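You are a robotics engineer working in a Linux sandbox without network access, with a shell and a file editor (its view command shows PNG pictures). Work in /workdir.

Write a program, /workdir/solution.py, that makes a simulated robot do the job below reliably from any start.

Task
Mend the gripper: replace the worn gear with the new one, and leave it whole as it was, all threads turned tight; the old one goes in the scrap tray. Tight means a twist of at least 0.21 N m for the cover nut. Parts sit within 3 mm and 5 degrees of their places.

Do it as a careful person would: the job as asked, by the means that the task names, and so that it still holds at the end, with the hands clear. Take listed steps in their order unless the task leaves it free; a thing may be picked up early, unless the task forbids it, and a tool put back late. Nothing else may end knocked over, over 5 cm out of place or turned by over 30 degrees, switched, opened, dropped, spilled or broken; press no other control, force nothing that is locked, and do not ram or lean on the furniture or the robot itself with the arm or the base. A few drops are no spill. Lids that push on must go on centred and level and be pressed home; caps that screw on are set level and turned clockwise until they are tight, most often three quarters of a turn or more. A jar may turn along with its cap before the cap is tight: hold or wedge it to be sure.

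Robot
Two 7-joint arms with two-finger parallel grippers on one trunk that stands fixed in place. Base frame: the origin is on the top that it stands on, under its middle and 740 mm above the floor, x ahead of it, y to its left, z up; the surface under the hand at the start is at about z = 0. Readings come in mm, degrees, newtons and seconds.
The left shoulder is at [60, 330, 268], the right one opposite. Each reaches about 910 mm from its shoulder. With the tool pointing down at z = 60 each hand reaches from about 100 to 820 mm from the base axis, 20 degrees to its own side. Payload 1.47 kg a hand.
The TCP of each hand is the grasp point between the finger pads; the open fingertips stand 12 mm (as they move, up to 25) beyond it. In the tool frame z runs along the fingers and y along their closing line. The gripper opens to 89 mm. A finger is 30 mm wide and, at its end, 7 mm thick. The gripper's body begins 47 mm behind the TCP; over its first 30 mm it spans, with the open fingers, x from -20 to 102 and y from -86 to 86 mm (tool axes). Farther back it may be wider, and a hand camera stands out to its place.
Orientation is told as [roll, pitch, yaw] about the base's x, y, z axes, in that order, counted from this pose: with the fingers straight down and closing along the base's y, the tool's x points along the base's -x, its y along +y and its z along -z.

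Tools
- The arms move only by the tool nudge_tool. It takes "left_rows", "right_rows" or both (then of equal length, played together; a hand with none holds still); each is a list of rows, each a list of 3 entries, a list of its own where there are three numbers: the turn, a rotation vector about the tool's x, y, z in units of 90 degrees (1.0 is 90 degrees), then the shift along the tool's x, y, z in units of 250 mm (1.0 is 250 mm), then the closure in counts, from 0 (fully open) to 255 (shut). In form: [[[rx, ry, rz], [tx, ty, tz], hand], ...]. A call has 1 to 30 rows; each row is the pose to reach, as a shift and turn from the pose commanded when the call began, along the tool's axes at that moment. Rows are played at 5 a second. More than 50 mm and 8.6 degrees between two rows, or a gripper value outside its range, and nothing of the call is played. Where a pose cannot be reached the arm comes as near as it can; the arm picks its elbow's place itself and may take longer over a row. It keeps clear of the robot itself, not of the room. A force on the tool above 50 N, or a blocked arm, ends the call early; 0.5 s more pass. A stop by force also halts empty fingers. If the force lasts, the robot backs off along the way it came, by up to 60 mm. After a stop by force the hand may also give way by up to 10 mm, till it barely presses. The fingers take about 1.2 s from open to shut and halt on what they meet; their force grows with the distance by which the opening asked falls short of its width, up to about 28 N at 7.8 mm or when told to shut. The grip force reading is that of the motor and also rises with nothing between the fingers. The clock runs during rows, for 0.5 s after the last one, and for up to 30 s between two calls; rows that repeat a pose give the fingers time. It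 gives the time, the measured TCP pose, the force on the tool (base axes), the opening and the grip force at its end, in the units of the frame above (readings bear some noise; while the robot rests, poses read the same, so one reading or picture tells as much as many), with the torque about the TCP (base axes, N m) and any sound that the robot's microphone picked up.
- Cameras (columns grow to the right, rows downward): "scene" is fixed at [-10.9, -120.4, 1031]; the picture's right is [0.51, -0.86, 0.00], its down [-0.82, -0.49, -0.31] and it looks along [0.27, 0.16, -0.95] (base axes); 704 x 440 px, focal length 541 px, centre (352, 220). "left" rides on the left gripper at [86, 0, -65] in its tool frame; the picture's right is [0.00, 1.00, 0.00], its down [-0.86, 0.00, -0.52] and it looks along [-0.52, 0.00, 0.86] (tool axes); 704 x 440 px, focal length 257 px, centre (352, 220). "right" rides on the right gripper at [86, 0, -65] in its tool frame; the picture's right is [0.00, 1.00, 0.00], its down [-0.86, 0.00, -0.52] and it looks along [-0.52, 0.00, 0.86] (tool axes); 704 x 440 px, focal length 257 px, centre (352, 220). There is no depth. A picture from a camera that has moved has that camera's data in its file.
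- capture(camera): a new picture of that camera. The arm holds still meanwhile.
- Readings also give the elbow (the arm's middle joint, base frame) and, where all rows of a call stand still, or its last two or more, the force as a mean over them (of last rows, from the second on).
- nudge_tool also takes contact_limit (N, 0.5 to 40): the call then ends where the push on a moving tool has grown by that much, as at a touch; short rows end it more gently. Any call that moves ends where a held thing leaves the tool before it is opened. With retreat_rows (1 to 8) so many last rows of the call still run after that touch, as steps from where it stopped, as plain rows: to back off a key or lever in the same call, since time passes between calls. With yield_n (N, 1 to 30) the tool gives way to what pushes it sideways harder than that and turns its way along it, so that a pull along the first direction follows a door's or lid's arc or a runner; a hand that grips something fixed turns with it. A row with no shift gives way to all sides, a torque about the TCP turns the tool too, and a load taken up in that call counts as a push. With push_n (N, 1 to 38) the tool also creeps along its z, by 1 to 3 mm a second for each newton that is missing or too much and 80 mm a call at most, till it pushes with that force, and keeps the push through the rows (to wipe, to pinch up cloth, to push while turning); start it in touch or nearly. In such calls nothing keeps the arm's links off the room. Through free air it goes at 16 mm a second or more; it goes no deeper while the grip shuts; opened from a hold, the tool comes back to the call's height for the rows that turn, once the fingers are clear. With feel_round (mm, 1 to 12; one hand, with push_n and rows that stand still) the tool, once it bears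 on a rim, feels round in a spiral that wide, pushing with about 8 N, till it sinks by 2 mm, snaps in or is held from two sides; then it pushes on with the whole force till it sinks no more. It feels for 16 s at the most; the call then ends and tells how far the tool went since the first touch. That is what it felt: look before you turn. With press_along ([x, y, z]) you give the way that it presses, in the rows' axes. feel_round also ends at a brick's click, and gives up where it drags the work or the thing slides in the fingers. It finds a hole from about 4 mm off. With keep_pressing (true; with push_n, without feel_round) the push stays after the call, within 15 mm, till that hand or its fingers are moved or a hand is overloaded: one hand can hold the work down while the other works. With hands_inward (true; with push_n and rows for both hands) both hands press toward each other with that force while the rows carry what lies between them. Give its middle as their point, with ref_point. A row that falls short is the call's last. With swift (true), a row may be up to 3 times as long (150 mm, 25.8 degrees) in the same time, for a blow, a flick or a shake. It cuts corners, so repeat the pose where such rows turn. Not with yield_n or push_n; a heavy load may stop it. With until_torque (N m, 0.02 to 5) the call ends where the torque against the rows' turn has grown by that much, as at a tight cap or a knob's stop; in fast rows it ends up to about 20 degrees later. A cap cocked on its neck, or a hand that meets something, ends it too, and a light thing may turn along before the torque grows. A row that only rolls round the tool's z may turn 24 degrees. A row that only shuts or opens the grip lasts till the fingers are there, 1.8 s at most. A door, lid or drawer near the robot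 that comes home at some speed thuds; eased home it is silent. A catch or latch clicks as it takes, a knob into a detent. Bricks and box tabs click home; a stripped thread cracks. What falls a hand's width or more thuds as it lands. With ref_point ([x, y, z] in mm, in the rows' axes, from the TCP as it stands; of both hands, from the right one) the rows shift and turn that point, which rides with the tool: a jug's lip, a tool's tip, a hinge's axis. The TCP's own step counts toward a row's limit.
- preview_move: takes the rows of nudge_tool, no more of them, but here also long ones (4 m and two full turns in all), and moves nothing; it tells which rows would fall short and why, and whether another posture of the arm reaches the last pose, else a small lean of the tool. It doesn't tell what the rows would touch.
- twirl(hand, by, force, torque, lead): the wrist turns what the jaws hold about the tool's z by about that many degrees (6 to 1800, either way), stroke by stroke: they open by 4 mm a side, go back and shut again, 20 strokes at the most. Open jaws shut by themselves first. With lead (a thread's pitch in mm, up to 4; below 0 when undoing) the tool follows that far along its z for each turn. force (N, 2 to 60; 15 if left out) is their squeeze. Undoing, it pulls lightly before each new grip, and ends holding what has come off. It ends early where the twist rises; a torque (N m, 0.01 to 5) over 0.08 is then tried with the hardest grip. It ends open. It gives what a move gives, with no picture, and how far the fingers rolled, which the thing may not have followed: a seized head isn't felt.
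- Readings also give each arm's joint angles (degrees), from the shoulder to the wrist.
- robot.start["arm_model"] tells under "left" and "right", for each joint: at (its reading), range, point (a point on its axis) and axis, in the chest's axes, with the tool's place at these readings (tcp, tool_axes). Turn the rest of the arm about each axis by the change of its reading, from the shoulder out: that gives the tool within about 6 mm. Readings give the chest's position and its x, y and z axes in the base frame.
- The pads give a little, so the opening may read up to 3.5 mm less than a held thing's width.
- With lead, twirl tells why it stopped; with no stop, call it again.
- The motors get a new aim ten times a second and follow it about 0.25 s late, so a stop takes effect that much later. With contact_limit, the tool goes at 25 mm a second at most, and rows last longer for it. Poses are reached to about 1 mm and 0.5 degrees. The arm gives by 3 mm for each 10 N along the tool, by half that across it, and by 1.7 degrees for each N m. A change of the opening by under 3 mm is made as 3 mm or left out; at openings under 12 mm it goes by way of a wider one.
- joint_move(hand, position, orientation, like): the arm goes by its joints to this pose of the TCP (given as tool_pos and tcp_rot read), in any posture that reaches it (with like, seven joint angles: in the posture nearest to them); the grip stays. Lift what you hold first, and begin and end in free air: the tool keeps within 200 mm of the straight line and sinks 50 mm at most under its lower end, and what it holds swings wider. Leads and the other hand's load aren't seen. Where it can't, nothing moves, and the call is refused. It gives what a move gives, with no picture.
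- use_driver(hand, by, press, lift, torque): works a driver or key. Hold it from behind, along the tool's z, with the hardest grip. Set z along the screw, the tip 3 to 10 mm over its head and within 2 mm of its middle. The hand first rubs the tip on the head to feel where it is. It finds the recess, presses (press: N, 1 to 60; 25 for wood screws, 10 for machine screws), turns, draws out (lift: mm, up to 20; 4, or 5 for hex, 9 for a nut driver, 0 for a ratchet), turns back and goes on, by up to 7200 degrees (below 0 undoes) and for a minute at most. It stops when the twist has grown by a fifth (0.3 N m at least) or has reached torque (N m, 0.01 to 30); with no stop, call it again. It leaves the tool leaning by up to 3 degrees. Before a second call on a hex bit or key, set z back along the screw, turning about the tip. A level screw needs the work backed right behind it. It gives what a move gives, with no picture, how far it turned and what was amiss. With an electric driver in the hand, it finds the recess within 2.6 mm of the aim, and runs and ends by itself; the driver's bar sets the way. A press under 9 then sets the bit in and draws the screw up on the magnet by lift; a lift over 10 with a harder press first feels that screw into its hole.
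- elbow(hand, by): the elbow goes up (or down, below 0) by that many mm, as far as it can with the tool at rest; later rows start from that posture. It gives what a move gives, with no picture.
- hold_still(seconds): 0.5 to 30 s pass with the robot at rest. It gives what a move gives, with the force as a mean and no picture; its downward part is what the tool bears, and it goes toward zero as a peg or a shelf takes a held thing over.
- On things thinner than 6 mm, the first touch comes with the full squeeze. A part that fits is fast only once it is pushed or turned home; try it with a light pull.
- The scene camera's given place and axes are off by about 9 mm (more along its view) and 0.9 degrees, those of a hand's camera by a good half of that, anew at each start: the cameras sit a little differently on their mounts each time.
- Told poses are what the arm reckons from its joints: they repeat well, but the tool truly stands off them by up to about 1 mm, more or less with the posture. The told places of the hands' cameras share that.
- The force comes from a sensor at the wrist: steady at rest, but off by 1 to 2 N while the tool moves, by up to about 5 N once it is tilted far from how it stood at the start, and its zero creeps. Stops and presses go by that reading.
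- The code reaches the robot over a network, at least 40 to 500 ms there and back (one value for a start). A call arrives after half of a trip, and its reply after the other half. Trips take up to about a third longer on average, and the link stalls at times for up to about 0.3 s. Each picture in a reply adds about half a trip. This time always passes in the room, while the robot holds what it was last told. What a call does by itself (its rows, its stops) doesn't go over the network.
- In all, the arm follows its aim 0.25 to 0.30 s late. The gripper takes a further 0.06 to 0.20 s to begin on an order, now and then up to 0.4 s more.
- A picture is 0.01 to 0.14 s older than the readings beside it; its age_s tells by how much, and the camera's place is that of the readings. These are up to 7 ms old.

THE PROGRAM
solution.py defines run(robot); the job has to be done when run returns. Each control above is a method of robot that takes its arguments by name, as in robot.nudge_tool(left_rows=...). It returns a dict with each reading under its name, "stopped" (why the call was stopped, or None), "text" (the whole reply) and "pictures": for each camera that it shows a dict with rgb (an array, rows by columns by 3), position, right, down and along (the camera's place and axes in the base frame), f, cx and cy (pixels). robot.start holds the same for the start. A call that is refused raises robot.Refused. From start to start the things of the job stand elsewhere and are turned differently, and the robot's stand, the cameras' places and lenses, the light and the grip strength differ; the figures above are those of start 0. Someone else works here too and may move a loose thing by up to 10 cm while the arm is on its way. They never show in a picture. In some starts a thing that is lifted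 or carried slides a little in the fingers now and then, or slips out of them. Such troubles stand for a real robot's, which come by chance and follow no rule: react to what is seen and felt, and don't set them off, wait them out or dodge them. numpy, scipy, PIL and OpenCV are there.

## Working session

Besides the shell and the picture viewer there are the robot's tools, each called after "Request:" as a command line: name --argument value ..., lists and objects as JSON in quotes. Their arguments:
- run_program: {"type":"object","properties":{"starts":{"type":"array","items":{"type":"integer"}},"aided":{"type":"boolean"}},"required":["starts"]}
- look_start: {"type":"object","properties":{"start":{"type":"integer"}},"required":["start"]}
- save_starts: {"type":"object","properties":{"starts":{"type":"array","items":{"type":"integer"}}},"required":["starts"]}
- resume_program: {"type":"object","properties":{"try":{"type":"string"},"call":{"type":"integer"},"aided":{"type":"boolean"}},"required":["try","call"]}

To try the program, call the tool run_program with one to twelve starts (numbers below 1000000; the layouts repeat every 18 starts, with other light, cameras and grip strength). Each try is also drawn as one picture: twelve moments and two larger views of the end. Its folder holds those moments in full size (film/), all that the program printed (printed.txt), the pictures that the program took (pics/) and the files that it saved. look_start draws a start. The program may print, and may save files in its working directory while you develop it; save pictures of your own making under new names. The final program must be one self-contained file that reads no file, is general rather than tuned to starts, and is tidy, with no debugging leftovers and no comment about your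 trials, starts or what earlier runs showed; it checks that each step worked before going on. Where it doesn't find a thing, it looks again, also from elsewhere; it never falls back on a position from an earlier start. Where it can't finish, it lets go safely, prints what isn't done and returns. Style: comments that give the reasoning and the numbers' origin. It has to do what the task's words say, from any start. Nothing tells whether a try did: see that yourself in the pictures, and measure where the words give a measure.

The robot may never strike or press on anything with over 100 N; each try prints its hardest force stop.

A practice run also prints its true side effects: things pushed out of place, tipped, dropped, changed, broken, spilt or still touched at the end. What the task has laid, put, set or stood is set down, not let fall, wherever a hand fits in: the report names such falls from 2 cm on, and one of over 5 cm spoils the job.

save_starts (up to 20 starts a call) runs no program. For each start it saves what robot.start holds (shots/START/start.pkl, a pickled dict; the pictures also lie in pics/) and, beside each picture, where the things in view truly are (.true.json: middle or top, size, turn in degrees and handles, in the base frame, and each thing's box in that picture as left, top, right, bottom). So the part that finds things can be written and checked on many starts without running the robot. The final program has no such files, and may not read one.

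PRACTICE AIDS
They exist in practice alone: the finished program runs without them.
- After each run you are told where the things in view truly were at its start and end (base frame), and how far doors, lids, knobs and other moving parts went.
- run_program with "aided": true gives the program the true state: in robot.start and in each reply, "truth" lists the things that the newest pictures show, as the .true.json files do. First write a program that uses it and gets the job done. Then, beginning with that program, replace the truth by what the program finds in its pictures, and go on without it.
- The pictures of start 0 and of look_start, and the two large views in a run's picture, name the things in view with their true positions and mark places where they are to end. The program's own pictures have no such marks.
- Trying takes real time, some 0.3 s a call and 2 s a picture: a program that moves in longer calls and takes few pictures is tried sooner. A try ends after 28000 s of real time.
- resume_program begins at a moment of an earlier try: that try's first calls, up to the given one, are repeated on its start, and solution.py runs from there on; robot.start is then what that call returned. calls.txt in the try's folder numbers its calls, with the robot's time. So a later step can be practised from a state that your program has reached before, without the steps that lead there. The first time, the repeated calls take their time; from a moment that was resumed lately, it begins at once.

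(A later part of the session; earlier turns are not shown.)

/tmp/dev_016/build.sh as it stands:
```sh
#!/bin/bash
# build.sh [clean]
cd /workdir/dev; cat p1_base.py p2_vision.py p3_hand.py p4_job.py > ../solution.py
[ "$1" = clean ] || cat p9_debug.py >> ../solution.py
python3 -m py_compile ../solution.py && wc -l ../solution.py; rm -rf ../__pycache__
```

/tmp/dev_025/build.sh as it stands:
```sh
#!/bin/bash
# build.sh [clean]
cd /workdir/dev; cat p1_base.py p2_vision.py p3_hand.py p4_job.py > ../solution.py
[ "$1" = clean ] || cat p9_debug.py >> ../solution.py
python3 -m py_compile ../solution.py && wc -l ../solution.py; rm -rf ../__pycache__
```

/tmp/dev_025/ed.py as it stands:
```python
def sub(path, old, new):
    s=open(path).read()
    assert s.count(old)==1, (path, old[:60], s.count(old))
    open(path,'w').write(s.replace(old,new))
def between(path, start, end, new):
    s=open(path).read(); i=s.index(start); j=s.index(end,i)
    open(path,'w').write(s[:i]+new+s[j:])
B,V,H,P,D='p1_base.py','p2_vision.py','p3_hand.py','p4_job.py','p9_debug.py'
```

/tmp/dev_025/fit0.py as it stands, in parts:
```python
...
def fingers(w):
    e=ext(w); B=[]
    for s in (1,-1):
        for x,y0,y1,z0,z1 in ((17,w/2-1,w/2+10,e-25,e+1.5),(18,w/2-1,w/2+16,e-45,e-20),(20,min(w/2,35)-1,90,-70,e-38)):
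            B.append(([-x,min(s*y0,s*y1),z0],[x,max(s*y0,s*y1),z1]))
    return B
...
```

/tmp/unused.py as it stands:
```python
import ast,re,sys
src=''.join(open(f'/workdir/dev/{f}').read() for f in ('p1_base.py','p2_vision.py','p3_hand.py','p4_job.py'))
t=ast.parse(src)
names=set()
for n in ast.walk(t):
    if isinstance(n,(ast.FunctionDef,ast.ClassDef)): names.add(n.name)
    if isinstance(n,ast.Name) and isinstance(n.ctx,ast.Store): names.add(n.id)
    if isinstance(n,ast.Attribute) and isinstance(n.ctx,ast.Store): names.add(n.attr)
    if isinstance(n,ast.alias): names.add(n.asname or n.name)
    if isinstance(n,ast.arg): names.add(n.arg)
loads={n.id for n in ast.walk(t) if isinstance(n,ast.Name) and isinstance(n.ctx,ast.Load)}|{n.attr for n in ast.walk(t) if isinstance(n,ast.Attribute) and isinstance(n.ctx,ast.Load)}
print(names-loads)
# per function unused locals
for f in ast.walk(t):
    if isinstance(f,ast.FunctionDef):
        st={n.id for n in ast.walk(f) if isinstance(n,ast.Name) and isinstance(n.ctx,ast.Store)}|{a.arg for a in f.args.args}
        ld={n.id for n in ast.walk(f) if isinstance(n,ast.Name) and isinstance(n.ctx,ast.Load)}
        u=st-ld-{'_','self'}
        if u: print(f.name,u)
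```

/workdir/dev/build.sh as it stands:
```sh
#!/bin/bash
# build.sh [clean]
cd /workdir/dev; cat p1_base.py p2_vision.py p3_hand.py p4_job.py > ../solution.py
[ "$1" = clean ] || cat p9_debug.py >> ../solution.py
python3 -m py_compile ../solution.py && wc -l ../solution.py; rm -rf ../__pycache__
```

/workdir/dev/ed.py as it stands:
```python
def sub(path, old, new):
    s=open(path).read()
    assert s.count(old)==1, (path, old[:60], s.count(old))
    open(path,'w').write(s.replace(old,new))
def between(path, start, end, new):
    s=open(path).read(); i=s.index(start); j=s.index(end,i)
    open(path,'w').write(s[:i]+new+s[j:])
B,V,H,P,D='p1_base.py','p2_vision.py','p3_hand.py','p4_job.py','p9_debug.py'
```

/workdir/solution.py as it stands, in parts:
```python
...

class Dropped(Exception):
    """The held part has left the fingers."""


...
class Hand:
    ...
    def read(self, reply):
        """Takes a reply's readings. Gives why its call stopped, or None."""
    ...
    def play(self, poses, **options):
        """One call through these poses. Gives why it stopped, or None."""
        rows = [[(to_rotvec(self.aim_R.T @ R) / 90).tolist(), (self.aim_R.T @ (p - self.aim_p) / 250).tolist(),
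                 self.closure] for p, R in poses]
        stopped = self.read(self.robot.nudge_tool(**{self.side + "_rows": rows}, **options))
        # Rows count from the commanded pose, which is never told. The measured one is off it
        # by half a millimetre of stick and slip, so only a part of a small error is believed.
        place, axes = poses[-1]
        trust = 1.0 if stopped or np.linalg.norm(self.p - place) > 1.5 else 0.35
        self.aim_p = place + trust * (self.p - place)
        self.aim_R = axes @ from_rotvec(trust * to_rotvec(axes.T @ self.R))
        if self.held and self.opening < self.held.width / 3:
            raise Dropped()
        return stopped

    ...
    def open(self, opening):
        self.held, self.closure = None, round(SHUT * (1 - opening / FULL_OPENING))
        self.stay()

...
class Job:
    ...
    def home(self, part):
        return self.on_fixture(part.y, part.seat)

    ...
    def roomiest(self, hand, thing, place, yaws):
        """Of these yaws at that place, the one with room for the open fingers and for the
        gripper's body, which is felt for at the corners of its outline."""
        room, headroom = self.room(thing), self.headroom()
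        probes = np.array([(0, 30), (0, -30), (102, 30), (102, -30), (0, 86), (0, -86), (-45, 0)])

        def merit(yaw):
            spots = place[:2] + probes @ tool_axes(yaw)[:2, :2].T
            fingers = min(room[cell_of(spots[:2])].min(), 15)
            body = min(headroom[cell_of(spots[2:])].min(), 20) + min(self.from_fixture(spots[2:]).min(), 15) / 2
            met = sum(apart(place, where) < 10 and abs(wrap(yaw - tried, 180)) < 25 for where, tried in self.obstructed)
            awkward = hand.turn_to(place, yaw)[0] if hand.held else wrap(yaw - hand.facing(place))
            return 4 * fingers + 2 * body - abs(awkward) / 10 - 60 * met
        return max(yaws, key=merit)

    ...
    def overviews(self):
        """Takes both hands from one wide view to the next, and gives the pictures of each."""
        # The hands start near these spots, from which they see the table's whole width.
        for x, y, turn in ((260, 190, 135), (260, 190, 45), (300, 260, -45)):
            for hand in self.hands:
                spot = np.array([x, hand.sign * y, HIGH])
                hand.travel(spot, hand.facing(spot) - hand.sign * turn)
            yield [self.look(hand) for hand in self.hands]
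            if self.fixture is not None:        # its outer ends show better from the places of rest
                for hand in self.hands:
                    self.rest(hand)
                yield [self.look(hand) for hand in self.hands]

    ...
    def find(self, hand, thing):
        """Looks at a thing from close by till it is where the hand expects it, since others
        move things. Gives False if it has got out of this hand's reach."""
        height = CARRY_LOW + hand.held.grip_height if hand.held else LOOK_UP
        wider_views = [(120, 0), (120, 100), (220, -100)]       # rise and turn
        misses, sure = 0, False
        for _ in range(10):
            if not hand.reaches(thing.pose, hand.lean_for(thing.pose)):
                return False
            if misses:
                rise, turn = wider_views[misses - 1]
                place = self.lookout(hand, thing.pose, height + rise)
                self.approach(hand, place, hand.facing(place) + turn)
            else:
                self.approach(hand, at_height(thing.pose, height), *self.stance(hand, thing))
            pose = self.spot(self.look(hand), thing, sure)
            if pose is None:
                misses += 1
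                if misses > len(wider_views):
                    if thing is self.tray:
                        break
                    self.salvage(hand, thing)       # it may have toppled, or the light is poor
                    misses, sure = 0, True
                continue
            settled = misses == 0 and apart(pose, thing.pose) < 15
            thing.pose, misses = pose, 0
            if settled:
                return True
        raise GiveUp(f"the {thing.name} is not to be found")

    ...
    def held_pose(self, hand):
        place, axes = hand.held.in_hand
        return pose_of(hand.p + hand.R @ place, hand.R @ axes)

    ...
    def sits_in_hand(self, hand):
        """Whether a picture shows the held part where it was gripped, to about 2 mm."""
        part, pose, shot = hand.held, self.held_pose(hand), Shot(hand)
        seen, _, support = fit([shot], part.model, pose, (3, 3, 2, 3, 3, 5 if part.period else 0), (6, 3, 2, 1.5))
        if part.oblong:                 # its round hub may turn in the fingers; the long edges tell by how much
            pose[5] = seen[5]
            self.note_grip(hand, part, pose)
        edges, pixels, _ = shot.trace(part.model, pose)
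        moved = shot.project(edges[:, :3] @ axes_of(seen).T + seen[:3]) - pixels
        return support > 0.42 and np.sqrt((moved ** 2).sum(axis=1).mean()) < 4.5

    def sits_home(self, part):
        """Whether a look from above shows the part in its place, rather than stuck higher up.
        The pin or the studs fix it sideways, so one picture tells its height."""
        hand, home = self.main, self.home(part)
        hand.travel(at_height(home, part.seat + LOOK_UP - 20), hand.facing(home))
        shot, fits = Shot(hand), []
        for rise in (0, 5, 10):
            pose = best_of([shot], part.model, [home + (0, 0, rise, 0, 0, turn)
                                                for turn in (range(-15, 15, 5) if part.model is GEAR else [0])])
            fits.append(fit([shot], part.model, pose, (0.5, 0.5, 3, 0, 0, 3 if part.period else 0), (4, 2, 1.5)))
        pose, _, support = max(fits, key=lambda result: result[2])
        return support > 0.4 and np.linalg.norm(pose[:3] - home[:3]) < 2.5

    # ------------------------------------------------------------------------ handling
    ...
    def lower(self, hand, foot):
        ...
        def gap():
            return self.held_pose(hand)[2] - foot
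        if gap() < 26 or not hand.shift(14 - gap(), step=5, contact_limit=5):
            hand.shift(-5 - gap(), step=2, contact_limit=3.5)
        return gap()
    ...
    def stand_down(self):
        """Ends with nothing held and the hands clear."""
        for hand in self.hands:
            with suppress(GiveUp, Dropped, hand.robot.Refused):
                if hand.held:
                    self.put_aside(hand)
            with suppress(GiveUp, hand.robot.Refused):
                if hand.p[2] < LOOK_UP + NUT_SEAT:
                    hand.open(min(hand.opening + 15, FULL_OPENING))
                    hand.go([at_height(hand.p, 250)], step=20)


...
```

Request:
run_program --starts '[99,100,101,102,103,104,105,106,107,108,109,110]'

```text
start 99: the program ran to its end; ended at 1080 s after 205 calls; force stops 0; side effects: none; picture: runs/040_start99/film.png
truly, at the start (base frame, mm): short jaw middle [316.0, 102.0, 46.0], turned -90.0 degrees; long jaw middle [337.0, 137.0, 46.0], turned -90.0 degrees; new gear middle [256.0, 338.0, 11.0], turned 20.0 degrees; gripper cover middle [375.0, 120.0, 60.0], turned -90.0 degrees; cover nut middle [375.0, 182.0, 63.0], turned -90.0 degrees; cover nut middle [375.0, 58.0, 63.0], turned -90.0 degrees; grip scrap top [335.0, -260.0, 4.0], turned -90.0 degrees; scrap tray middle [335.0, -260.0, 15.0], turned -90.0 degrees; gripper leaflet middle [604.0, 234.0, 133.0], turned -74.0 degrees
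truly, at the end (base frame, mm): short jaw middle [316.0, 102.0, 46.0], turned -90.0 degrees; long jaw middle [337.0, 137.0, 46.0], turned -90.0 degrees; new gear middle [375.0, 120.0, 50.0], turned -2.0 degrees; gripper cover middle [375.0, 120.0, 60.0], turned -90.0 degrees; cover nut middle [375.0, 182.0, 62.0], turned 69.0 degrees; cover nut middle [375.0, 58.0, 62.0], turned -29.0 degrees; worn gear middle [334.0, -260.0, 15.0], turned -131.0 degrees; grip scrap top [335.0, -260.0, 4.0], turned -90.0 degrees; gripper leaflet middle [604.0, 234.0, 133.0], turned -74.0 degrees
calls 205 t 1080.1

start 100: the program ran to its end; ended at 1197 s after 232 calls; force stops 0; side effects: none; picture: runs/040_start100/film.png
truly, at the start (base frame, mm): short jaw middle [216.0, 103.0, 46.0], turned -90.0 degrees; long jaw middle [236.0, 137.0, 46.0], turned -90.0 degrees; new gear middle [365.0, 341.0, 11.0], turned 43.0 degrees; gripper cover middle [275.0, 120.0, 60.0], turned -90.0 degrees; cover nut middle [275.0, 182.0, 63.0], turned -90.0 degrees; cover nut middle [275.0, 58.0, 63.0], turned -90.0 degrees; grip scrap top [235.0, -260.0, 4.0], turned -90.0 degrees; gripper leaflet middle [548.0, 56.0, 133.0], turned -85.0 degrees; scrap tray middle [235.0, -260.0, 15.0], turned -90.0 degrees
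truly, at the end (base frame, mm): short jaw middle [216.0, 103.0, 46.0], turned -90.0 degrees; long jaw middle [237.0, 138.0, 46.0], turned -90.0 degrees; new gear middle [275.0, 120.0, 50.0], turned 90.0 degrees; gripper cover middle [275.0, 121.0, 60.0], turned -90.0 degrees; cover nut middle [275.0, 182.0, 62.0], turned 63.0 degrees; cover nut middle [275.0, 58.0, 62.0], turned -26.0 degrees; worn gear middle [238.0, -259.0, 15.0], turned -132.0 degrees; grip scrap top [235.0, -260.0, 4.0], turned -90.0 degrees; gripper leaflet middle [548.0, 56.0, 133.0], turned -85.0 degrees
calls 232 t 1196.8

start 101: the program ran to its end; ended at 1168 s after 211 calls; force stops 0; side effects: none; picture: runs/040_start101/film.png
truly, at the start (base frame, mm): short jaw middle [316.0, 102.0, 46.0], turned -90.0 degrees; long jaw middle [337.0, 137.0, 46.0], turned -90.0 degrees; new gear middle [201.0, 129.0, 11.0], turned 149.0 degrees; gripper cover middle [375.0, 120.0, 60.0], turned -90.0 degrees; cover nut middle [375.0, 182.0, 63.0], turned -90.0 degrees; cover nut middle [375.0, 58.0, 63.0], turned -90.0 degrees; grip scrap top [335.0, -260.0, 4.0], turned -90.0 degrees; scrap tray middle [335.0, -260.0, 15.0], turned -90.0 degrees; gripper leaflet middle [612.0, 53.0, 133.0], turned -94.0 degrees
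truly, at the end (base frame, mm): short jaw middle [316.0, 102.0, 46.0], turned -90.0 degrees; long jaw middle [337.0, 137.0, 46.0], turned -90.0 degrees; new gear middle [375.0, 120.0, 50.0], turned 59.0 degrees; gripper cover middle [374.0, 119.0, 60.0], turned -90.0 degrees; cover nut middle [375.0, 182.0, 62.0], turned -69.0 degrees; cover nut middle [375.0, 58.0, 62.0], turned 36.0 degrees; worn gear middle [334.0, -261.0, 15.0], turned -130.0 degrees; grip scrap top [335.0, -260.0, 4.0], turned -90.0 degrees; gripper leaflet middle [612.0, 53.0, 133.0], turned -94.0 degrees
calls 211 t 1167.6

start 102: the program ran to its end; ended at 1185 s after 236 calls; force stops 0; side effects: none; picture: runs/040_start102/film.png
truly, at the start (base frame, mm): short jaw middle [316.0, 102.0, 46.0], turned -90.0 degrees; long jaw middle [337.0, 137.0, 46.0], turned -90.0 degrees; new gear middle [397.0, 278.0, 11.0], turned 144.0 degrees; gripper cover middle [375.0, 120.0, 60.0], turned -90.0 degrees; cover nut middle [375.0, 182.0, 63.0], turned -90.0 degrees; cover nut middle [375.0, 58.0, 63.0], turned -90.0 degrees; grip scrap top [335.0, -260.0, 4.0], turned -90.0 degrees; gripper leaflet middle [590.0, 6.0, 133.0], turned -110.0 degrees; scrap tray middle [335.0, -260.0, 15.0], turned -90.0 degrees
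truly, at the end (base frame, mm): short jaw middle [316.0, 102.0, 46.0], turned -90.0 degrees; long jaw middle [337.0, 137.0, 46.0], turned -90.0 degrees; new gear middle [375.0, 119.0, 50.0], turned 119.0 degrees; gripper cover middle [375.0, 120.0, 60.0], turned -90.0 degrees; cover nut middle [375.0, 182.0, 62.0], turned -59.0 degrees; cover nut middle [375.0, 58.0, 62.0], turned -23.0 degrees; gripper leaflet middle [590.0, 6.0, 133.0], turned -110.0 degrees
calls 236 t 1184.5

start 103: the program ran to its end; ended at 1122 s after 217 calls; force stops 0; side effects: none; picture: runs/040_start103/film.png
truly, at the start (base frame, mm): short jaw middle [166.0, 152.0, 46.0], turned -90.0 degrees; long jaw middle [187.0, 187.0, 46.0], turned -90.0 degrees; new gear middle [218.0, 417.0, 11.0], turned 174.0 degrees; gripper cover middle [225.0, 170.0, 60.0], turned -90.0 degrees; cover nut middle [225.0, 232.0, 63.0], turned -90.0 degrees; cover nut middle [225.0, 108.0, 63.0], turned -90.0 degrees; grip scrap top [185.0, -210.0, 4.0], turned -90.0 degrees; gripper leaflet middle [440.0, 273.0, 133.0], turned -81.0 degrees
truly, at the end (base frame, mm): short jaw middle [166.0, 152.0, 46.0], turned -90.0 degrees; long jaw middle [187.0, 187.0, 46.0], turned -90.0 degrees; new gear middle [225.0, 170.0, 50.0], turned 90.0 degrees; gripper cover middle [225.0, 170.0, 60.0], turned -90.0 degrees; cover nut middle [225.0, 232.0, 62.0], turned -136.0 degrees; cover nut middle [225.0, 108.0, 62.0], turned -5.0 degrees; worn gear middle [188.0, -211.0, 15.0], turned -119.0 degrees; grip scrap top [185.0, -210.0, 4.0], turned -90.0 degrees; gripper leaflet middle [440.0, 273.0, 133.0], turned -81.0 degrees
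calls 217 t 1122.1

start 104: the program ran to its end; ended at 1050 s after 205 calls; force stops 0; side effects: none; picture: runs/040_start104/film.png
truly, at the start (base frame, mm): short jaw middle [316.0, 102.0, 46.0], turned -90.0 degrees; long jaw middle [337.0, 137.0, 46.0], turned -90.0 degrees; new gear middle [268.0, 311.0, 11.0], turned -1.0 degrees; gripper cover middle [375.0, 120.0, 60.0], turned -90.0 degrees; cover nut middle [375.0, 182.0, 63.0], turned -90.0 degrees; cover nut middle [375.0, 58.0, 63.0], turned -90.0 degrees; grip scrap top [335.0, -260.0, 4.0], turned -90.0 degrees; gripper leaflet middle [609.0, 114.0, 133.0], turned -87.0 degrees; scrap tray middle [335.0, -260.0, 15.0], turned -90.0 degrees
truly, at the end (base frame, mm): short jaw middle [316.0, 102.0, 46.0], turned -90.0 degrees; long jaw middle [337.0, 137.0, 46.0], turned -90.0 degrees; new gear middle [375.0, 120.0, 50.0], turned -30.0 degrees; gripper cover middle [375.0, 120.0, 60.0], turned -90.0 degrees; cover nut middle [375.0, 182.0, 62.0], turned -107.0 degrees; cover nut middle [375.0, 58.0, 62.0], turned -24.0 degrees; worn gear middle [335.0, -260.0, 15.0], turned -131.0 degrees; grip scrap top [335.0, -260.0, 4.0], turned -90.0 degrees; gripper leaflet middle [609.0, 114.0, 133.0], turned -87.0 degrees
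calls 205 t 1050.1

start 105: the program ran to its end; ended at 1173 s after 222 calls; force stops 0; side effects: none; picture: runs/040_start105/film.png
truly, at the start (base frame, mm): short jaw middle [216.0, 152.0, 46.0], turned -90.0 degrees; long jaw middle [237.0, 187.0, 46.0], turned -90.0 degrees; new gear middle [253.0, 401.0, 11.0], turned 114.0 degrees; gripper cover middle [275.0, 170.0, 60.0], turned -90.0 degrees; cover nut middle [275.0, 232.0, 63.0], turned -90.0 degrees; cover nut middle [275.0, 108.0, 63.0], turned -90.0 degrees; grip scrap top [235.0, -210.0, 4.0], turned -90.0 degrees; gripper leaflet middle [516.0, 267.0, 133.0], turned -82.0 degrees; scrap tray middle [235.0, -210.0, 15.0], turned -90.0 degrees
truly, at the end (base frame, mm): short jaw middle [216.0, 152.0, 46.0], turned -90.0 degrees; long jaw middle [237.0, 187.0, 46.0], turned -90.0 degrees; new gear middle [275.0, 170.0, 50.0], turned 61.0 degrees; gripper cover middle [275.0, 170.0, 60.0], turned -90.0 degrees; cover nut middle [275.0, 232.0, 62.0], turned -68.0 degrees; cover nut middle [275.0, 108.0, 62.0], turned 120.0 degrees; worn gear middle [235.0, -209.0, 15.0], turned -121.0 degrees; grip scrap top [236.0, -210.0, 4.0], turned -90.0 degrees; gripper leaflet middle [516.0, 267.0, 133.0], turned -82.0 degrees
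calls 222 t 1172.8

start 106: the program ran to its end; ended at 1080 s after 210 calls; force stops 0; side effects: none; picture: runs/040_start106/film.png
truly, at the start (base frame, mm): short jaw middle [316.0, 102.0, 46.0], turned -90.0 degrees; long jaw middle [337.0, 137.0, 46.0], turned -90.0 degrees; new gear middle [446.0, 615.0, 11.0], turned -159.0 degrees; gripper cover middle [375.0, 120.0, 60.0], turned -90.0 degrees; cover nut middle [375.0, 182.0, 63.0], turned -90.0 degrees; cover nut middle [375.0, 58.0, 63.0], turned -90.0 degrees; grip scrap top [335.0, -260.0, 4.0], turned -90.0 degrees; gripper leaflet middle [609.0, 77.0, 133.0], turned -102.0 degrees; scrap tray middle [335.0, -260.0, 15.0], turned -90.0 degrees
truly, at the end (base frame, mm): short jaw middle [316.0, 102.0, 46.0], turned -90.0 degrees; long jaw middle [337.0, 137.0, 46.0], turned -90.0 degrees; new gear middle [375.0, 119.0, 50.0], turned -150.0 degrees; gripper cover middle [375.0, 120.0, 60.0], turned -90.0 degrees; cover nut middle [375.0, 182.0, 62.0], turned -90.0 degrees; cover nut middle [375.0, 58.0, 62.0], turned -14.0 degrees; worn gear middle [335.0, -260.0, 15.0], turned -130.0 degrees; grip scrap top [335.0, -260.0, 4.0], turned -90.0 degrees; gripper leaflet middle [609.0, 77.0, 133.0], turned -102.0 degrees
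calls 210 t 1080.3

start 107: the program ran to its end; ended at 1126 s after 205 calls; force stops 0; side effects: none; picture: runs/040_start107/film.png
truly, at the start (base frame, mm): short jaw middle [216.0, 103.0, 46.0], turned -90.0 degrees; long jaw middle [236.0, 137.0, 46.0], turned -90.0 degrees; gripper cover middle [275.0, 120.0, 60.0], turned -90.0 degrees; cover nut middle [275.0, 182.0, 63.0], turned -90.0 degrees; cover nut middle [275.0, 58.0, 63.0], turned -90.0 degrees; grip scrap top [235.0, -260.0, 4.0], turned -90.0 degrees; gripper leaflet middle [544.0, -6.0, 133.0], turned -89.0 degrees
truly, at the end (base frame, mm): short jaw middle [216.0, 103.0, 46.0], turned -90.0 degrees; long jaw middle [236.0, 137.0, 46.0], turned -90.0 degrees; new gear middle [275.0, 120.0, 50.0], turned 179.0 degrees; gripper cover middle [275.0, 120.0, 60.0], turned -90.0 degrees; cover nut middle [275.0, 182.0, 62.0], turned -176.0 degrees; cover nut middle [275.0, 58.0, 62.0], turned -47.0 degrees; worn gear middle [239.0, -259.0, 15.0], turned -131.0 degrees; grip scrap top [236.0, -260.0, 4.0], turned -90.0 degrees; gripper leaflet middle [544.0, -6.0, 133.0], turned -89.0 degrees
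calls 205 t 1126.2

start 108: the program ran to its end; ended at 1141 s after 219 calls; force stops 0; side effects: none; picture: runs/040_start108/film.png
truly, at the start (base frame, mm): short jaw middle [316.0, 102.0, 46.0], turned -90.0 degrees; long jaw middle [337.0, 137.0, 46.0], turned -90.0 degrees; new gear middle [202.0, 304.0, 11.0], turned -178.0 degrees; gripper cover middle [375.0, 120.0, 60.0], turned -90.0 degrees; cover nut middle [375.0, 182.0, 63.0], turned -90.0 degrees; cover nut middle [375.0, 58.0, 63.0], turned -90.0 degrees; grip scrap top [335.0, -260.0, 4.0], turned -90.0 degrees; gripper leaflet middle [608.0, 202.0, 133.0], turned -84.0 degrees; scrap tray middle [335.0, -260.0, 15.0], turned -90.0 degrees
truly, at the end (base frame, mm): short jaw middle [316.0, 102.0, 46.0], turned -90.0 degrees; long jaw middle [337.0, 137.0, 46.0], turned -90.0 degrees; new gear middle [375.0, 120.0, 50.0], turned 150.0 degrees; gripper cover middle [375.0, 120.0, 60.0], turned -90.0 degrees; cover nut middle [375.0, 182.0, 62.0], turned 68.0 degrees; cover nut middle [375.0, 58.0, 62.0], turned -29.0 degrees; worn gear middle [335.0, -260.0, 15.0], turned -131.0 degrees; grip scrap top [335.0, -260.0, 4.0], turned -90.0 degrees; gripper leaflet middle [608.0, 202.0, 133.0], turned -84.0 degrees
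calls 219 t 1140.8

start 109: the program ran to its end; ended at 1362 s after 286 calls; force stops 0; side effects: none; picture: runs/040_start109/film.png
truly, at the start (base frame, mm): short jaw middle [292.0, -128.0, 46.0], turned -45.0 degrees; long jaw middle [282.0, -89.0, 46.0], turned -45.0 degrees; gripper cover middle [322.0, -74.0, 60.0], turned -45.0 degrees; cover nut middle [278.0, -30.0, 63.0], turned -45.0 degrees; cover nut middle [366.0, -118.0, 63.0], turned -45.0 degrees; grip scrap top [562.0, -371.0, 4.0], turned -45.0 degrees; gripper leaflet middle [566.0, 13.0, 133.0], turned -58.0 degrees; scrap tray middle [562.0, -371.0, 15.0], turned -45.0 degrees
truly, at the end (base frame, mm): short jaw middle [292.0, -128.0, 46.0], turned -45.0 degrees; long jaw middle [282.0, -89.0, 46.0], turned -45.0 degrees; new gear middle [321.0, -74.0, 50.0], turned -47.0 degrees; gripper cover middle [321.0, -74.0, 60.0], turned -45.0 degrees; cover nut middle [278.0, -30.0, 62.0], turned -50.0 degrees; cover nut middle [366.0, -118.0, 62.0], turned 44.0 degrees; worn gear middle [562.0, -371.0, 15.0], turned -85.0 degrees; grip scrap top [562.0, -371.0, 4.0], turned -45.0 degrees; gripper leaflet middle [566.0, 13.0, 133.0], turned -58.0 degrees
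calls 286 t 1361.4

start 110: the program ran to its end; ended at 1046 s after 205 calls; force stops 0; side effects: none; picture: runs/040_start110/film.png
truly, at the start (base frame, mm): short jaw middle [216.0, 102.0, 46.0], turned -90.0 degrees; long jaw middle [237.0, 137.0, 46.0], turned -90.0 degrees; new gear middle [285.0, 369.0, 11.0], turned 107.0 degrees; gripper cover middle [275.0, 120.0, 60.0], turned -90.0 degrees; cover nut middle [275.0, 182.0, 63.0], turned -90.0 degrees; cover nut middle [275.0, 58.0, 63.0], turned -90.0 degrees; grip scrap top [235.0, -260.0, 4.0], turned -90.0 degrees; gripper leaflet middle [512.0, 87.0, 133.0], turned -88.0 degrees
truly, at the end (base frame, mm): short jaw middle [216.0, 102.0, 46.0], turned -90.0 degrees; long jaw middle [237.0, 137.0, 46.0], turned -90.0 degrees; new gear middle [275.0, 120.0, 50.0], turned 89.0 degrees; gripper cover middle [275.0, 120.0, 60.0], turned -90.0 degrees; cover nut middle [275.0, 182.0, 62.0], turned -161.0 degrees; cover nut middle [275.0, 58.0, 62.0], turned -48.0 degrees; worn gear middle [237.0, -259.0, 15.0], turned -123.0 degrees; grip scrap top [236.0, -260.0, 4.0], turned -90.0 degrees; gripper leaflet middle [512.0, 87.0, 133.0], turned -88.0 degrees
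calls 205 t 1046.3
```

```bash
cd /workdir && python3 dev/sum.py 040; grep -c "feel_round" runs/040_*/log.txt | awk -F: '{s+=$2} END{print "feel",s}'; grep -E "> (retrieve|hunt|tip_up|salvage|put_aside|find|grip)|< (hunt|grip|find|insert|lies_in_tray|sits_in)|^ *[0-9]+ +[0-9.]+ +! " runs/040_start109/log.txt | sed 's/  */ /g' | cut -c1-110 | head -80; grep "lies_in_tray" runs/040_start102/log.txt
```

```text
040_start99 g 23.5 -870 -910 -550H -910 -900 -360H 1050 1060 81T 1T 1080 1080 11T 21T
      23:bring_near
040_start100 g 22.6 -880 -880 -560H -870 -870 -600 1050 1050 120 10T 120 10T 1060 1060 120 1T 1T
      25:bring_near 71:pull_off 145:retrieve 147:hunt
040_start101 g 28.5 -880 -910 -550 -910 -900 -530H 1060 1060 81T 1T 1080 1080 1T 10T
      39:pull_off 44:retrieve 46:hunt
040_start102 g 28.3 -870 -910 -550H -910 -900 -530H 1050 1060 80T 1T 1080 1080 31T 1T
      23:bring_near 136:retrieve 138:hunt 153:retrieve 155:hunt
040_start103 g 28.7 -870 -910 -550H -910 -910 -370H 1050 1050 81T 1T 559 1080 521 11T 21T
      25:bring_near 86:retrieve 88:hunt
040_start104 g 28.7 -870 -910 -550H -910 -900 -530H 1050 1060 62T 1T 1080 1080 11T 21T
      23:bring_near
040_start105 g 28.4 -870 -910 -550H -910 -910 -360H 880 1040 240 11T 2T 980 778 402 21T 1T
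      25:bring_near 159:grip=False
040_start106 g 28.6 -880 -910 -550H -910 -900 -530 1050 1060 83T 63T 1080 1080 21T 1T
      25:bring_near 74:pull_off
040_start107 g 23.5 -870 -880 -560H -870 -870 -511H 1060 1050 81T 1T 1070 872 218 10T 21T
      25:bring_near
040_start108 g 24.6 -870 -910 -550H -910 -900 -530H 1050 1060 80T 10T 1080 1080 10T 21T
      23:bring_near 72:retrieve 74:hunt
040_start109 g 24.9 -870 -870 -510H -870 -870 -588 1050 1050 80T 62T 1060 1060 120 120 97T 106T
      23:bring_near 69:pull_off 84:retrieve 86:hunt 145:sits_in_hand=False 145:insert=False 147:retrieve 149:hunt 182:retrieve 184:hunt 200:hunt 218:hunt
040_start110 g 28.7 -870 -880 -560H -910 -910 -370H 1050 1050 82T 63T 1060 1060 81T 11T
      25:bring_near
feel 15
 32 56.9 > find (left,new gear) 
 34 61.7 < find True
 34 61.7 > grip (left,new gear,131.69,22.34) 
 38 71.2 < grip True
 38 71.2 > put_aside (left,22.34) 
 54 285.3 > put_aside (right) 
 72 521.7 > put_aside (right) 
 78 534.8 > grip (right,cover,224.35) 
 82 543.4 < grip True
 82 543.4 > put_aside (right) 
 84 551.1 ! carry Dropped()
 84 551.1 ! lay_down Dropped()
 84 551.1 > retrieve (right) 
 85 552.3 > salvage (right,cover) 
 86 554.6 > hunt (right,cover) 
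 93 564.9 < hunt [ 352.44 -265.52 -0.43 -0.49 0.07 -44.53]
 93 564.9 > grip (right,worn gear,224.35) 
 97 592.2 < grip True
 99 601.9 > find (right,scrap tray) 
 101 603.2 < find True
 107 614.9 > find (right,scrap tray) 
 109 616.2 < find True
 110 616.2 < lies_in_tray True
 113 621.6 > find (right,new gear) 
 115 627.5 < find True
 115 627.5 > grip (right,new gear,-85.00) 
 119 637.2 < grip True
 123 644.6 < sits_in_hand True
 128 659.0 < insert True
 136 669.7 > find (right,cover) 
 138 673.0 < find True
 138 673.0 > grip (right,cover,162.80) 
 142 682.4 < grip True
 145 688.4 < sits_in_hand False
 145 688.4 < insert False
 145 688.4 > put_aside (right) 
 147 696.5 ! lower Dropped()
 147 696.5 ! lay_down Dropped()
 147 696.5 > retrieve (right) 
 148 698.3 > salvage (right,cover) 
 149 700.6 > hunt (right,cover) 
 157 717.9 < hunt [ 351.57 -264.52 -0.56 -0.49 -0.01 131.16]
 157 717.9 > find (right,cover) 
 159 738.3 < find True
 159 738.3 > grip (right,cover,-124.40) 
 163 747.9 < grip True
 166 753.9 < sits_in_hand True
 170 761.8 < insert True
 175 769.2 > find (right,first nut) 
 177 772.8 < find True
 177 772.8 > grip (right,first nut,158.30) 
 181 782.4 < grip True
 182 784.2 ! carry Dropped()
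 182 784.2 ! insert Dropped()
 182 784.2 > retrieve (right) 
 183 785.8 > salvage (right,first nut) 
 184 788.2 > hunt (right,first nut) 
 191 798.9 < hunt [ 430.54 -129.58 15.85 -164.23 72.45 0. ]
 191 798.9 > tip_up (right,first nut) 
 191 798.9 > grip (right,first nut,148.39,20) 
 195 814.7 < grip True
 197 819.8 ! carry Dropped()
 200 825.1 > hunt (right,first nut) 
 207 837.4 < hunt [ 413.25 -161.09 13.8 -77.94 -45. 0. ]
 207 837.4 > tip_up (right,first nut) 
 207 837.4 > grip (right,first nut,300.00,0) 
 211 850.5 < grip True
 218 869.4 > hunt (right,first nut) 
 226 888.1 < hunt [ 338.52 -366.81 -1.46 -0.17 4.79 0. ]
 226 888.1 > find (right,first nut) 
 228 894.0 < find True
 228 894.0 > grip (right,first nut,172.30) 
 232 903.8 < grip True
 236 912.2 < sits_in_hand True
 240 918.8 < insert True
 253 1103.7 > find (right,second nut) 
 255 1107.7 < find True
 255 1107.7 > grip (right,second nut,-68.30) 
 259 1116.9 < grip True
 263 1123.8 < sits_in_hand True
 100  582.2    > lies_in_tray () 
 104  585.3    < lies_in_tray True
```

```bash
cd /workdir && grep -c "the held thing left the tool" runs/040_*/log.txt | awk -F: '{s+=$2} END{print "left the tool",s}'; grep -h "! \(carry\|lower\|lift_out\) Dropped" runs/040_*/log.txt | wc -l; cd dev && python3 - <<'E'
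exec(open('ed.py').read())
sub(B,'''class Dropped(Exception):
    """The held part has left the fingers."""''','''class Dropped(GiveUp):
    """The held part has left the fingers; the job goes on if it can be picked up again."""''')
sub(H,'''            raise Dropped()
''','''            print(f"The {self.held.name} has slipped out of the fingers.")
            raise Dropped(f"the {self.held.name} is lost")
''')
sub(P,"with suppress(GiveUp, Dropped, hand.robot.Refused):","with suppress(GiveUp, hand.robot.Refused):")
sub(P,'''            return self.held_pose(hand)[2] - foot
        if gap() < 26''','''            return self.held_pose(hand)[2] - foot
        # On the move the force reads up to 2 N amiss, so 3.5 N is the lightest sure touch.
        if gap() < 26''')
sub(P,'''        """Of these yaws at that place''','''        """Of these yaws at that place''')
sub(P,'''        # The hands start near these spots, from which they see the table's whole width.''','''        # From these spots before the shoulders the two cameras cover the table's whole width.''')
sub(P,'''        return support > 0.42 and np.sqrt((moved ** 2).sum(axis=1).mean()) < 4.5
''','''        # So near, a millimetre is over two pixels, and the hand's shadow swallows half of the edges.
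        return support > 0.42 and np.sqrt((moved ** 2).sum(axis=1).mean()) < 4.5
''')
sub(P,'''        return support > 0.4 and np.linalg.norm(pose[:3] - home[:3]) < 2.5
''','''        return support > 0.4 and np.linalg.norm(pose[:3] - home[:3]) < 2.5      # within the 3 mm allowed
''')
sub(P,'''        wider_views = [(120, 0), (120, 100), (220, -100)]       # rise and turn
''','''        wider_views = [(120, 0), (120, 100), (220, -100)]       # rise and turn; they span a 10 cm move
''')
E
cd /workdir && dev/build.sh clean && python3 /tmp/unused.py; awk 'length>120' solution.py | wc -l; grep -n "print(\|open(\"\|pickle\|truth\|import " solution.py; grep -n -i "trial\|start [0-9]\|run [0-9]\|debug\|TODO" solution.py; md5sum solution.py
```

```text
left the tool 10
10
1400 ../solution.py
{'run', '_'}
0
9:import itertools
10:import math
11:from contextlib import suppress
12:from copy import copy
13:from functools import partial
15:import cv2
16:import numpy as np
17:from scipy.signal import fftconvolve
18:from scipy.spatial.transform import Rotation
524:            print(f"The {self.held.name} has slipped out of the fingers.")
1399:        print(f"Stopped: {reason}. Not done: {', '.join(name for name, _ in steps)}.")
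19301d44d0a2b796e04ae516ffbd09a1  solution.py
```

Request:
run_program --starts '[111,112,113,114,115,116,117,118,119,120,121,122]'

```text
start 111: the program ran to its end; ended at 1120 s after 179 calls; force stops 0; side effects: none; picture: runs/041_start111/film.png
truly, at the start (base frame, mm): short jaw middle [216.0, 102.0, 46.0], turned -90.0 degrees; long jaw middle [237.0, 137.0, 46.0], turned -90.0 degrees; new gear middle [361.0, 267.0, 11.0], turned -174.0 degrees; gripper cover middle [275.0, 120.0, 60.0], turned -90.0 degrees; cover nut middle [275.0, 182.0, 63.0], turned -90.0 degrees; cover nut middle [275.0, 58.0, 63.0], turned -90.0 degrees; grip scrap top [235.0, -260.0, 4.0], turned -90.0 degrees; gripper leaflet middle [558.0, 19.0, 133.0], turned -88.0 degrees; scrap tray middle [235.0, -260.0, 15.0], turned -90.0 degrees
truly, at the end (base frame, mm): short jaw middle [216.0, 102.0, 46.0], turned -90.0 degrees; long jaw middle [237.0, 137.0, 46.0], turned -90.0 degrees; new gear middle [275.0, 120.0, 50.0], turned -180.0 degrees; gripper cover middle [275.0, 120.0, 60.0], turned -90.0 degrees; cover nut middle [275.0, 182.0, 62.0], turned 54.0 degrees; cover nut middle [275.0, 58.0, 62.0], turned 173.0 degrees; worn gear middle [238.0, -258.0, 15.0], turned -131.0 degrees; grip scrap top [235.0, -260.0, 4.0], turned -90.0 degrees; gripper leaflet middle [558.0, 19.0, 133.0], turned -88.0 degrees

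start 112: the program ran to its end; ended at 1147 s after 225 calls; force stops 0; side effects: none; picture: runs/041_start112/film.png
truly, at the start (base frame, mm): short jaw middle [216.0, 102.0, 46.0], turned -90.0 degrees; long jaw middle [237.0, 137.0, 46.0], turned -90.0 degrees; new gear middle [322.0, 532.0, 11.0], turned -122.0 degrees; gripper cover middle [275.0, 120.0, 60.0], turned -90.0 degrees; cover nut middle [275.0, 182.0, 63.0], turned -90.0 degrees; cover nut middle [275.0, 58.0, 63.0], turned -90.0 degrees; grip scrap top [235.0, -260.0, 4.0], turned -90.0 degrees; gripper leaflet middle [527.0, 45.0, 133.0], turned -92.0 degrees
truly, at the end (base frame, mm): short jaw middle [216.0, 102.0, 46.0], turned -90.0 degrees; long jaw middle [237.0, 137.0, 46.0], turned -90.0 degrees; new gear middle [275.0, 120.0, 50.0], turned -91.0 degrees; gripper cover middle [275.0, 120.0, 60.0], turned -90.0 degrees; cover nut middle [275.0, 182.0, 62.0], turned 74.0 degrees; cover nut middle [275.0, 58.0, 62.0], turned -46.0 degrees; worn gear middle [232.0, -259.0, 15.0], turned -130.0 degrees; grip scrap top [235.0, -260.0, 4.0], turned -90.0 degrees; gripper leaflet middle [527.0, 45.0, 133.0], turned -92.0 degrees
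The cover has slipped out of the fingers.

start 113: the program ran to its end; ended at 1120 s after 213 calls; force stops 0; side effects: none; picture: runs/041_start113/film.png
truly, at the start (base frame, mm): short jaw middle [216.0, 102.0, 46.0], turned -90.0 degrees; long jaw middle [237.0, 137.0, 46.0], turned -90.0 degrees; new gear middle [333.0, 354.0, 11.0], turned 125.0 degrees; gripper cover middle [275.0, 120.0, 60.0], turned -90.0 degrees; cover nut middle [275.0, 182.0, 63.0], turned -90.0 degrees; cover nut middle [275.0, 58.0, 63.0], turned -90.0 degrees; grip scrap top [235.0, -260.0, 4.0], turned -90.0 degrees; gripper leaflet middle [551.0, 0.0, 133.0], turned -93.0 degrees; scrap tray middle [235.0, -260.0, 15.0], turned -90.0 degrees
truly, at the end (base frame, mm): short jaw middle [216.0, 102.0, 46.0], turned -90.0 degrees; long jaw middle [237.0, 137.0, 46.0], turned -90.0 degrees; new gear middle [275.0, 120.0, 50.0], turned 179.0 degrees; gripper cover middle [275.0, 120.0, 60.0], turned -90.0 degrees; cover nut middle [275.0, 182.0, 62.0], turned -24.0 degrees; cover nut middle [275.0, 58.0, 62.0], turned -46.0 degrees; worn gear middle [237.0, -258.0, 15.0], turned -131.0 degrees; grip scrap top [235.0, -260.0, 4.0], turned -90.0 degrees; gripper leaflet middle [551.0, 0.0, 133.0], turned -93.0 degrees

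start 114: the program ran to its end; ended at 1138 s after 214 calls; force stops 0; side effects: none; picture: runs/041_start114/film.png
truly, at the start (base frame, mm): short jaw middle [216.0, 102.0, 46.0], turned -90.0 degrees; long jaw middle [237.0, 137.0, 46.0], turned -90.0 degrees; new gear middle [265.0, 478.0, 11.0], turned -93.0 degrees; gripper cover middle [275.0, 120.0, 60.0], turned -90.0 degrees; cover nut middle [275.0, 182.0, 63.0], turned -90.0 degrees; cover nut middle [275.0, 58.0, 63.0], turned -90.0 degrees; grip scrap top [235.0, -260.0, 4.0], turned -90.0 degrees; gripper leaflet middle [513.0, 62.0, 133.0], turned -81.0 degrees
truly, at the end (base frame, mm): short jaw middle [216.0, 102.0, 46.0], turned -90.0 degrees; long jaw middle [237.0, 137.0, 46.0], turned -90.0 degrees; new gear middle [275.0, 119.0, 50.0], turned -60.0 degrees; gripper cover middle [275.0, 120.0, 60.0], turned -90.0 degrees; cover nut middle [275.0, 182.0, 62.0], turned 85.0 degrees; cover nut middle [275.0, 58.0, 62.0], turned -48.0 degrees; worn gear middle [237.0, -259.0, 15.0], turned -130.0 degrees; grip scrap top [235.0, -260.0, 4.0], turned -90.0 degrees; gripper leaflet middle [513.0, 62.0, 133.0], turned -81.0 degrees

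start 115: the program ran to its end; ended at 1104 s after 209 calls; force stops 0; side effects: none; picture: runs/041_start115/film.png
truly, at the start (base frame, mm): short jaw middle [216.0, 103.0, 46.0], turned -90.0 degrees; long jaw middle [236.0, 137.0, 46.0], turned -90.0 degrees; new gear middle [244.0, 457.0, 11.0], turned -163.0 degrees; gripper cover middle [275.0, 120.0, 60.0], turned -90.0 degrees; cover nut middle [275.0, 182.0, 63.0], turned -90.0 degrees; cover nut middle [275.0, 58.0, 63.0], turned -90.0 degrees; gripper leaflet middle [512.0, -12.0, 133.0], turned -101.0 degrees
truly, at the end (base frame, mm): short jaw middle [216.0, 103.0, 46.0], turned -90.0 degrees; long jaw middle [237.0, 137.0, 46.0], turned -90.0 degrees; new gear middle [275.0, 120.0, 50.0], turned 149.0 degrees; gripper cover middle [275.0, 120.0, 60.0], turned -90.0 degrees; cover nut middle [275.0, 182.0, 62.0], turned 29.0 degrees; cover nut middle [275.0, 58.0, 62.0], turned -51.0 degrees; worn gear middle [239.0, -258.0, 15.0], turned -132.0 degrees; grip scrap top [236.0, -260.0, 4.0], turned -90.0 degrees; gripper leaflet middle [512.0, -12.0, 133.0], turned -101.0 degrees

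start 116: the program ran to its end; ended at 1023 s after 177 calls; force stops 0; side effects: none; picture: runs/041_start116/film.png
truly, at the start (base frame, mm): short jaw middle [216.0, 103.0, 46.0], turned -90.0 degrees; long jaw middle [236.0, 137.0, 46.0], turned -90.0 degrees; new gear middle [272.0, 245.0, 11.0], turned -80.0 degrees; gripper cover middle [275.0, 120.0, 60.0], turned -90.0 degrees; cover nut middle [275.0, 182.0, 63.0], turned -90.0 degrees; cover nut middle [275.0, 58.0, 63.0], turned -90.0 degrees; grip scrap top [235.0, -260.0, 4.0], turned -90.0 degrees; gripper leaflet middle [510.0, 209.0, 133.0], turned -76.0 degrees
truly, at the end (base frame, mm): short jaw middle [216.0, 103.0, 46.0], turned -90.0 degrees; long jaw middle [237.0, 138.0, 46.0], turned -90.0 degrees; new gear middle [275.0, 120.0, 50.0], turned -90.0 degrees; gripper cover middle [275.0, 120.0, 60.0], turned -90.0 degrees; cover nut middle [275.0, 182.0, 62.0], turned -60.0 degrees; cover nut middle [275.0, 58.0, 62.0], turned 175.0 degrees; worn gear middle [239.0, -258.0, 15.0], turned -130.0 degrees; grip scrap top [235.0, -260.0, 4.0], turned -90.0 degrees; gripper leaflet middle [510.0, 209.0, 133.0], turned -76.0 degrees

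start 117: the program ran to its end; ended at 1127 s after 232 calls; force stops 0; side effects: none; picture: runs/041_start117/film.png
truly, at the start (base frame, mm): short jaw middle [316.0, 103.0, 46.0], turned -90.0 degrees; long jaw middle [336.0, 137.0, 46.0], turned -90.0 degrees; new gear middle [256.0, 338.0, 11.0], turned 20.0 degrees; gripper cover middle [375.0, 120.0, 60.0], turned -90.0 degrees; cover nut middle [375.0, 182.0, 63.0], turned -90.0 degrees; cover nut middle [375.0, 58.0, 63.0], turned -90.0 degrees; grip scrap top [335.0, -260.0, 4.0], turned -90.0 degrees; gripper leaflet middle [603.0, 234.0, 133.0], turned -74.0 degrees; scrap tray middle [335.0, -260.0, 15.0], turned -90.0 degrees
truly, at the end (base frame, mm): short jaw middle [316.0, 102.0, 46.0], turned -90.0 degrees; long jaw middle [336.0, 137.0, 46.0], turned -90.0 degrees; new gear middle [375.0, 120.0, 50.0], turned -30.0 degrees; gripper cover middle [375.0, 121.0, 60.0], turned -90.0 degrees; cover nut middle [375.0, 182.0, 62.0], turned 63.0 degrees; cover nut middle [375.0, 58.0, 62.0], turned -14.0 degrees; worn gear middle [334.0, -260.0, 15.0], turned -130.0 degrees; grip scrap top [335.0, -260.0, 4.0], turned -90.0 degrees; gripper leaflet middle [603.0, 234.0, 133.0], turned -74.0 degrees
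The new gear has slipped out of the fingers.

start 118: the program ran to its end; ended at 1147 s after 206 calls; force stops 0; side effects: none; picture: runs/041_start118/film.png
truly, at the start (base frame, mm): short jaw middle [216.0, 102.0, 46.0], turned -90.0 degrees; long jaw middle [237.0, 137.0, 46.0], turned -90.0 degrees; new gear middle [365.0, 341.0, 11.0], turned 43.0 degrees; gripper cover middle [275.0, 120.0, 60.0], turned -90.0 degrees; cover nut middle [275.0, 182.0, 63.0], turned -90.0 degrees; cover nut middle [275.0, 58.0, 63.0], turned -90.0 degrees; grip scrap top [235.0, -260.0, 4.0], turned -90.0 degrees; gripper leaflet middle [548.0, 56.0, 133.0], turned -85.0 degrees
truly, at the end (base frame, mm): short jaw middle [216.0, 102.0, 46.0], turned -90.0 degrees; long jaw middle [237.0, 137.0, 46.0], turned -90.0 degrees; new gear middle [275.0, 120.0, 50.0], turned 90.0 degrees; gripper cover middle [275.0, 120.0, 60.0], turned -90.0 degrees; cover nut middle [275.0, 182.0, 62.0], turned 14.0 degrees; cover nut middle [275.0, 58.0, 62.0], turned -48.0 degrees; worn gear middle [238.0, -259.0, 15.0], turned -130.0 degrees; grip scrap top [235.0, -260.0, 4.0], turned -90.0 degrees; gripper leaflet middle [548.0, 56.0, 133.0], turned -85.0 degrees

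start 119: the program ran to its end; ended at 1020 s after 189 calls; force stops 0; side effects: none; picture: runs/041_start119/film.png
truly, at the start (base frame, mm): short jaw middle [316.0, 103.0, 46.0], turned -90.0 degrees; long jaw middle [336.0, 137.0, 46.0], turned -90.0 degrees; new gear middle [201.0, 129.0, 11.0], turned 149.0 degrees; gripper cover middle [375.0, 120.0, 60.0], turned -90.0 degrees; cover nut middle [375.0, 182.0, 63.0], turned -90.0 degrees; cover nut middle [375.0, 58.0, 63.0], turned -90.0 degrees; grip scrap top [335.0, -260.0, 4.0], turned -90.0 degrees; gripper leaflet middle [612.0, 53.0, 133.0], turned -94.0 degrees; scrap tray middle [335.0, -260.0, 15.0], turned -90.0 degrees
truly, at the end (base frame, mm): short jaw middle [316.0, 102.0, 46.0], turned -90.0 degrees; long jaw middle [337.0, 138.0, 46.0], turned -90.0 degrees; new gear middle [375.0, 120.0, 50.0], turned 60.0 degrees; gripper cover middle [374.0, 119.0, 60.0], turned -90.0 degrees; cover nut middle [375.0, 182.0, 62.0], turned -172.0 degrees; cover nut middle [375.0, 58.0, 62.0], turned 116.0 degrees; worn gear middle [335.0, -260.0, 15.0], turned -131.0 degrees; grip scrap top [335.0, -260.0, 4.0], turned -90.0 degrees; gripper leaflet middle [612.0, 53.0, 133.0], turned -94.0 degrees

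start 120: the program ran to its end; ended at 295 s after 68 calls; force stops 0; side effects: none; picture: runs/041_start120/film.png
truly, at the start (base frame, mm): short jaw middle [316.0, 102.0, 46.0], turned -90.0 degrees; long jaw middle [337.0, 137.0, 46.0], turned -90.0 degrees; new gear middle [397.0, 278.0, 11.0], turned 144.0 degrees; gripper cover middle [375.0, 120.0, 60.0], turned -90.0 degrees; cover nut middle [375.0, 182.0, 63.0], turned -90.0 degrees; cover nut middle [375.0, 58.0, 63.0], turned -90.0 degrees; grip scrap top [335.0, -260.0, 4.0], turned -90.0 degrees; gripper leaflet middle [590.0, 6.0, 133.0], turned -110.0 degrees; scrap tray middle [335.0, -260.0, 15.0], turned -90.0 degrees
truly, at the end (base frame, mm): short jaw middle [316.0, 102.0, 46.0], turned -90.0 degrees; long jaw middle [337.0, 137.0, 46.0], turned -90.0 degrees; new gear middle [343.0, 260.0, 11.0], turned 154.0 degrees; gripper cover middle [375.0, 120.0, 60.0], turned -90.0 degrees; cover nut middle [375.0, 182.0, 63.0], turned -90.0 degrees; cover nut middle [348.0, -20.0, 8.0], turned -119.0 degrees; grip scrap top [335.0, -260.0, 4.0], turned -90.0 degrees; gripper leaflet middle [590.0, 6.0, 133.0], turned -110.0 degrees; scrap tray middle [335.0, -260.0, 15.0], turned -90.0 degrees
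Stopped: the right arm's way is not free (the arm fell short). Not done: take off the second nut, take off the cover, scrap the worn gear, put in the new gear, check the jaws, put on the cover, screw on the first nut, screw on the second nut.

start 121: the program ran to its end; ended at 1090 s after 227 calls; force stops 0; side effects: none; picture: runs/041_start121/film.png
truly, at the start (base frame, mm): short jaw middle [166.0, 152.0, 46.0], turned -90.0 degrees; long jaw middle [187.0, 187.0, 46.0], turned -90.0 degrees; new gear middle [218.0, 417.0, 11.0], turned 174.0 degrees; gripper cover middle [225.0, 170.0, 60.0], turned -90.0 degrees; cover nut middle [225.0, 232.0, 63.0], turned -90.0 degrees; cover nut middle [225.0, 108.0, 63.0], turned -90.0 degrees; grip scrap top [185.0, -210.0, 4.0], turned -90.0 degrees; gripper leaflet middle [440.0, 273.0, 133.0], turned -81.0 degrees
truly, at the end (base frame, mm): short jaw middle [166.0, 153.0, 46.0], turned -90.0 degrees; long jaw middle [187.0, 187.0, 46.0], turned -90.0 degrees; new gear middle [225.0, 170.0, 50.0], turned 89.0 degrees; gripper cover middle [225.0, 170.0, 60.0], turned -90.0 degrees; cover nut middle [225.0, 232.0, 62.0], turned -121.0 degrees; cover nut middle [225.0, 108.0, 62.0], turned 5.0 degrees; worn gear middle [186.0, -216.0, 15.0], turned -120.0 degrees; grip scrap top [185.0, -210.0, 4.0], turned -90.0 degrees; gripper leaflet middle [440.0, 273.0, 133.0], turned -81.0 degrees

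start 122: the program ran to its end; ended at 1073 s after 210 calls; force stops 0; side effects: none; picture: runs/041_start122/film.png
truly, at the start (base frame, mm): short jaw middle [316.0, 102.0, 46.0], turned -90.0 degrees; long jaw middle [337.0, 137.0, 46.0], turned -90.0 degrees; new gear middle [268.0, 311.0, 11.0], turned -1.0 degrees; gripper cover middle [375.0, 120.0, 60.0], turned -90.0 degrees; cover nut middle [375.0, 182.0, 63.0], turned -90.0 degrees; cover nut middle [375.0, 58.0, 63.0], turned -90.0 degrees; grip scrap top [335.0, -260.0, 4.0], turned -90.0 degrees; gripper leaflet middle [609.0, 114.0, 133.0], turned -87.0 degrees; scrap tray middle [335.0, -260.0, 15.0], turned -90.0 degrees
truly, at the end (base frame, mm): short jaw middle [316.0, 102.0, 46.0], turned -90.0 degrees; long jaw middle [337.0, 138.0, 46.0], turned -90.0 degrees; new gear middle [375.0, 120.0, 50.0], turned -28.0 degrees; gripper cover middle [375.0, 120.0, 60.0], turned -90.0 degrees; cover nut middle [375.0, 182.0, 62.0], turned -112.0 degrees; cover nut middle [375.0, 58.0, 62.0], turned -25.0 degrees; gripper leaflet middle [609.0, 114.0, 133.0], turned -87.0 degrees
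```

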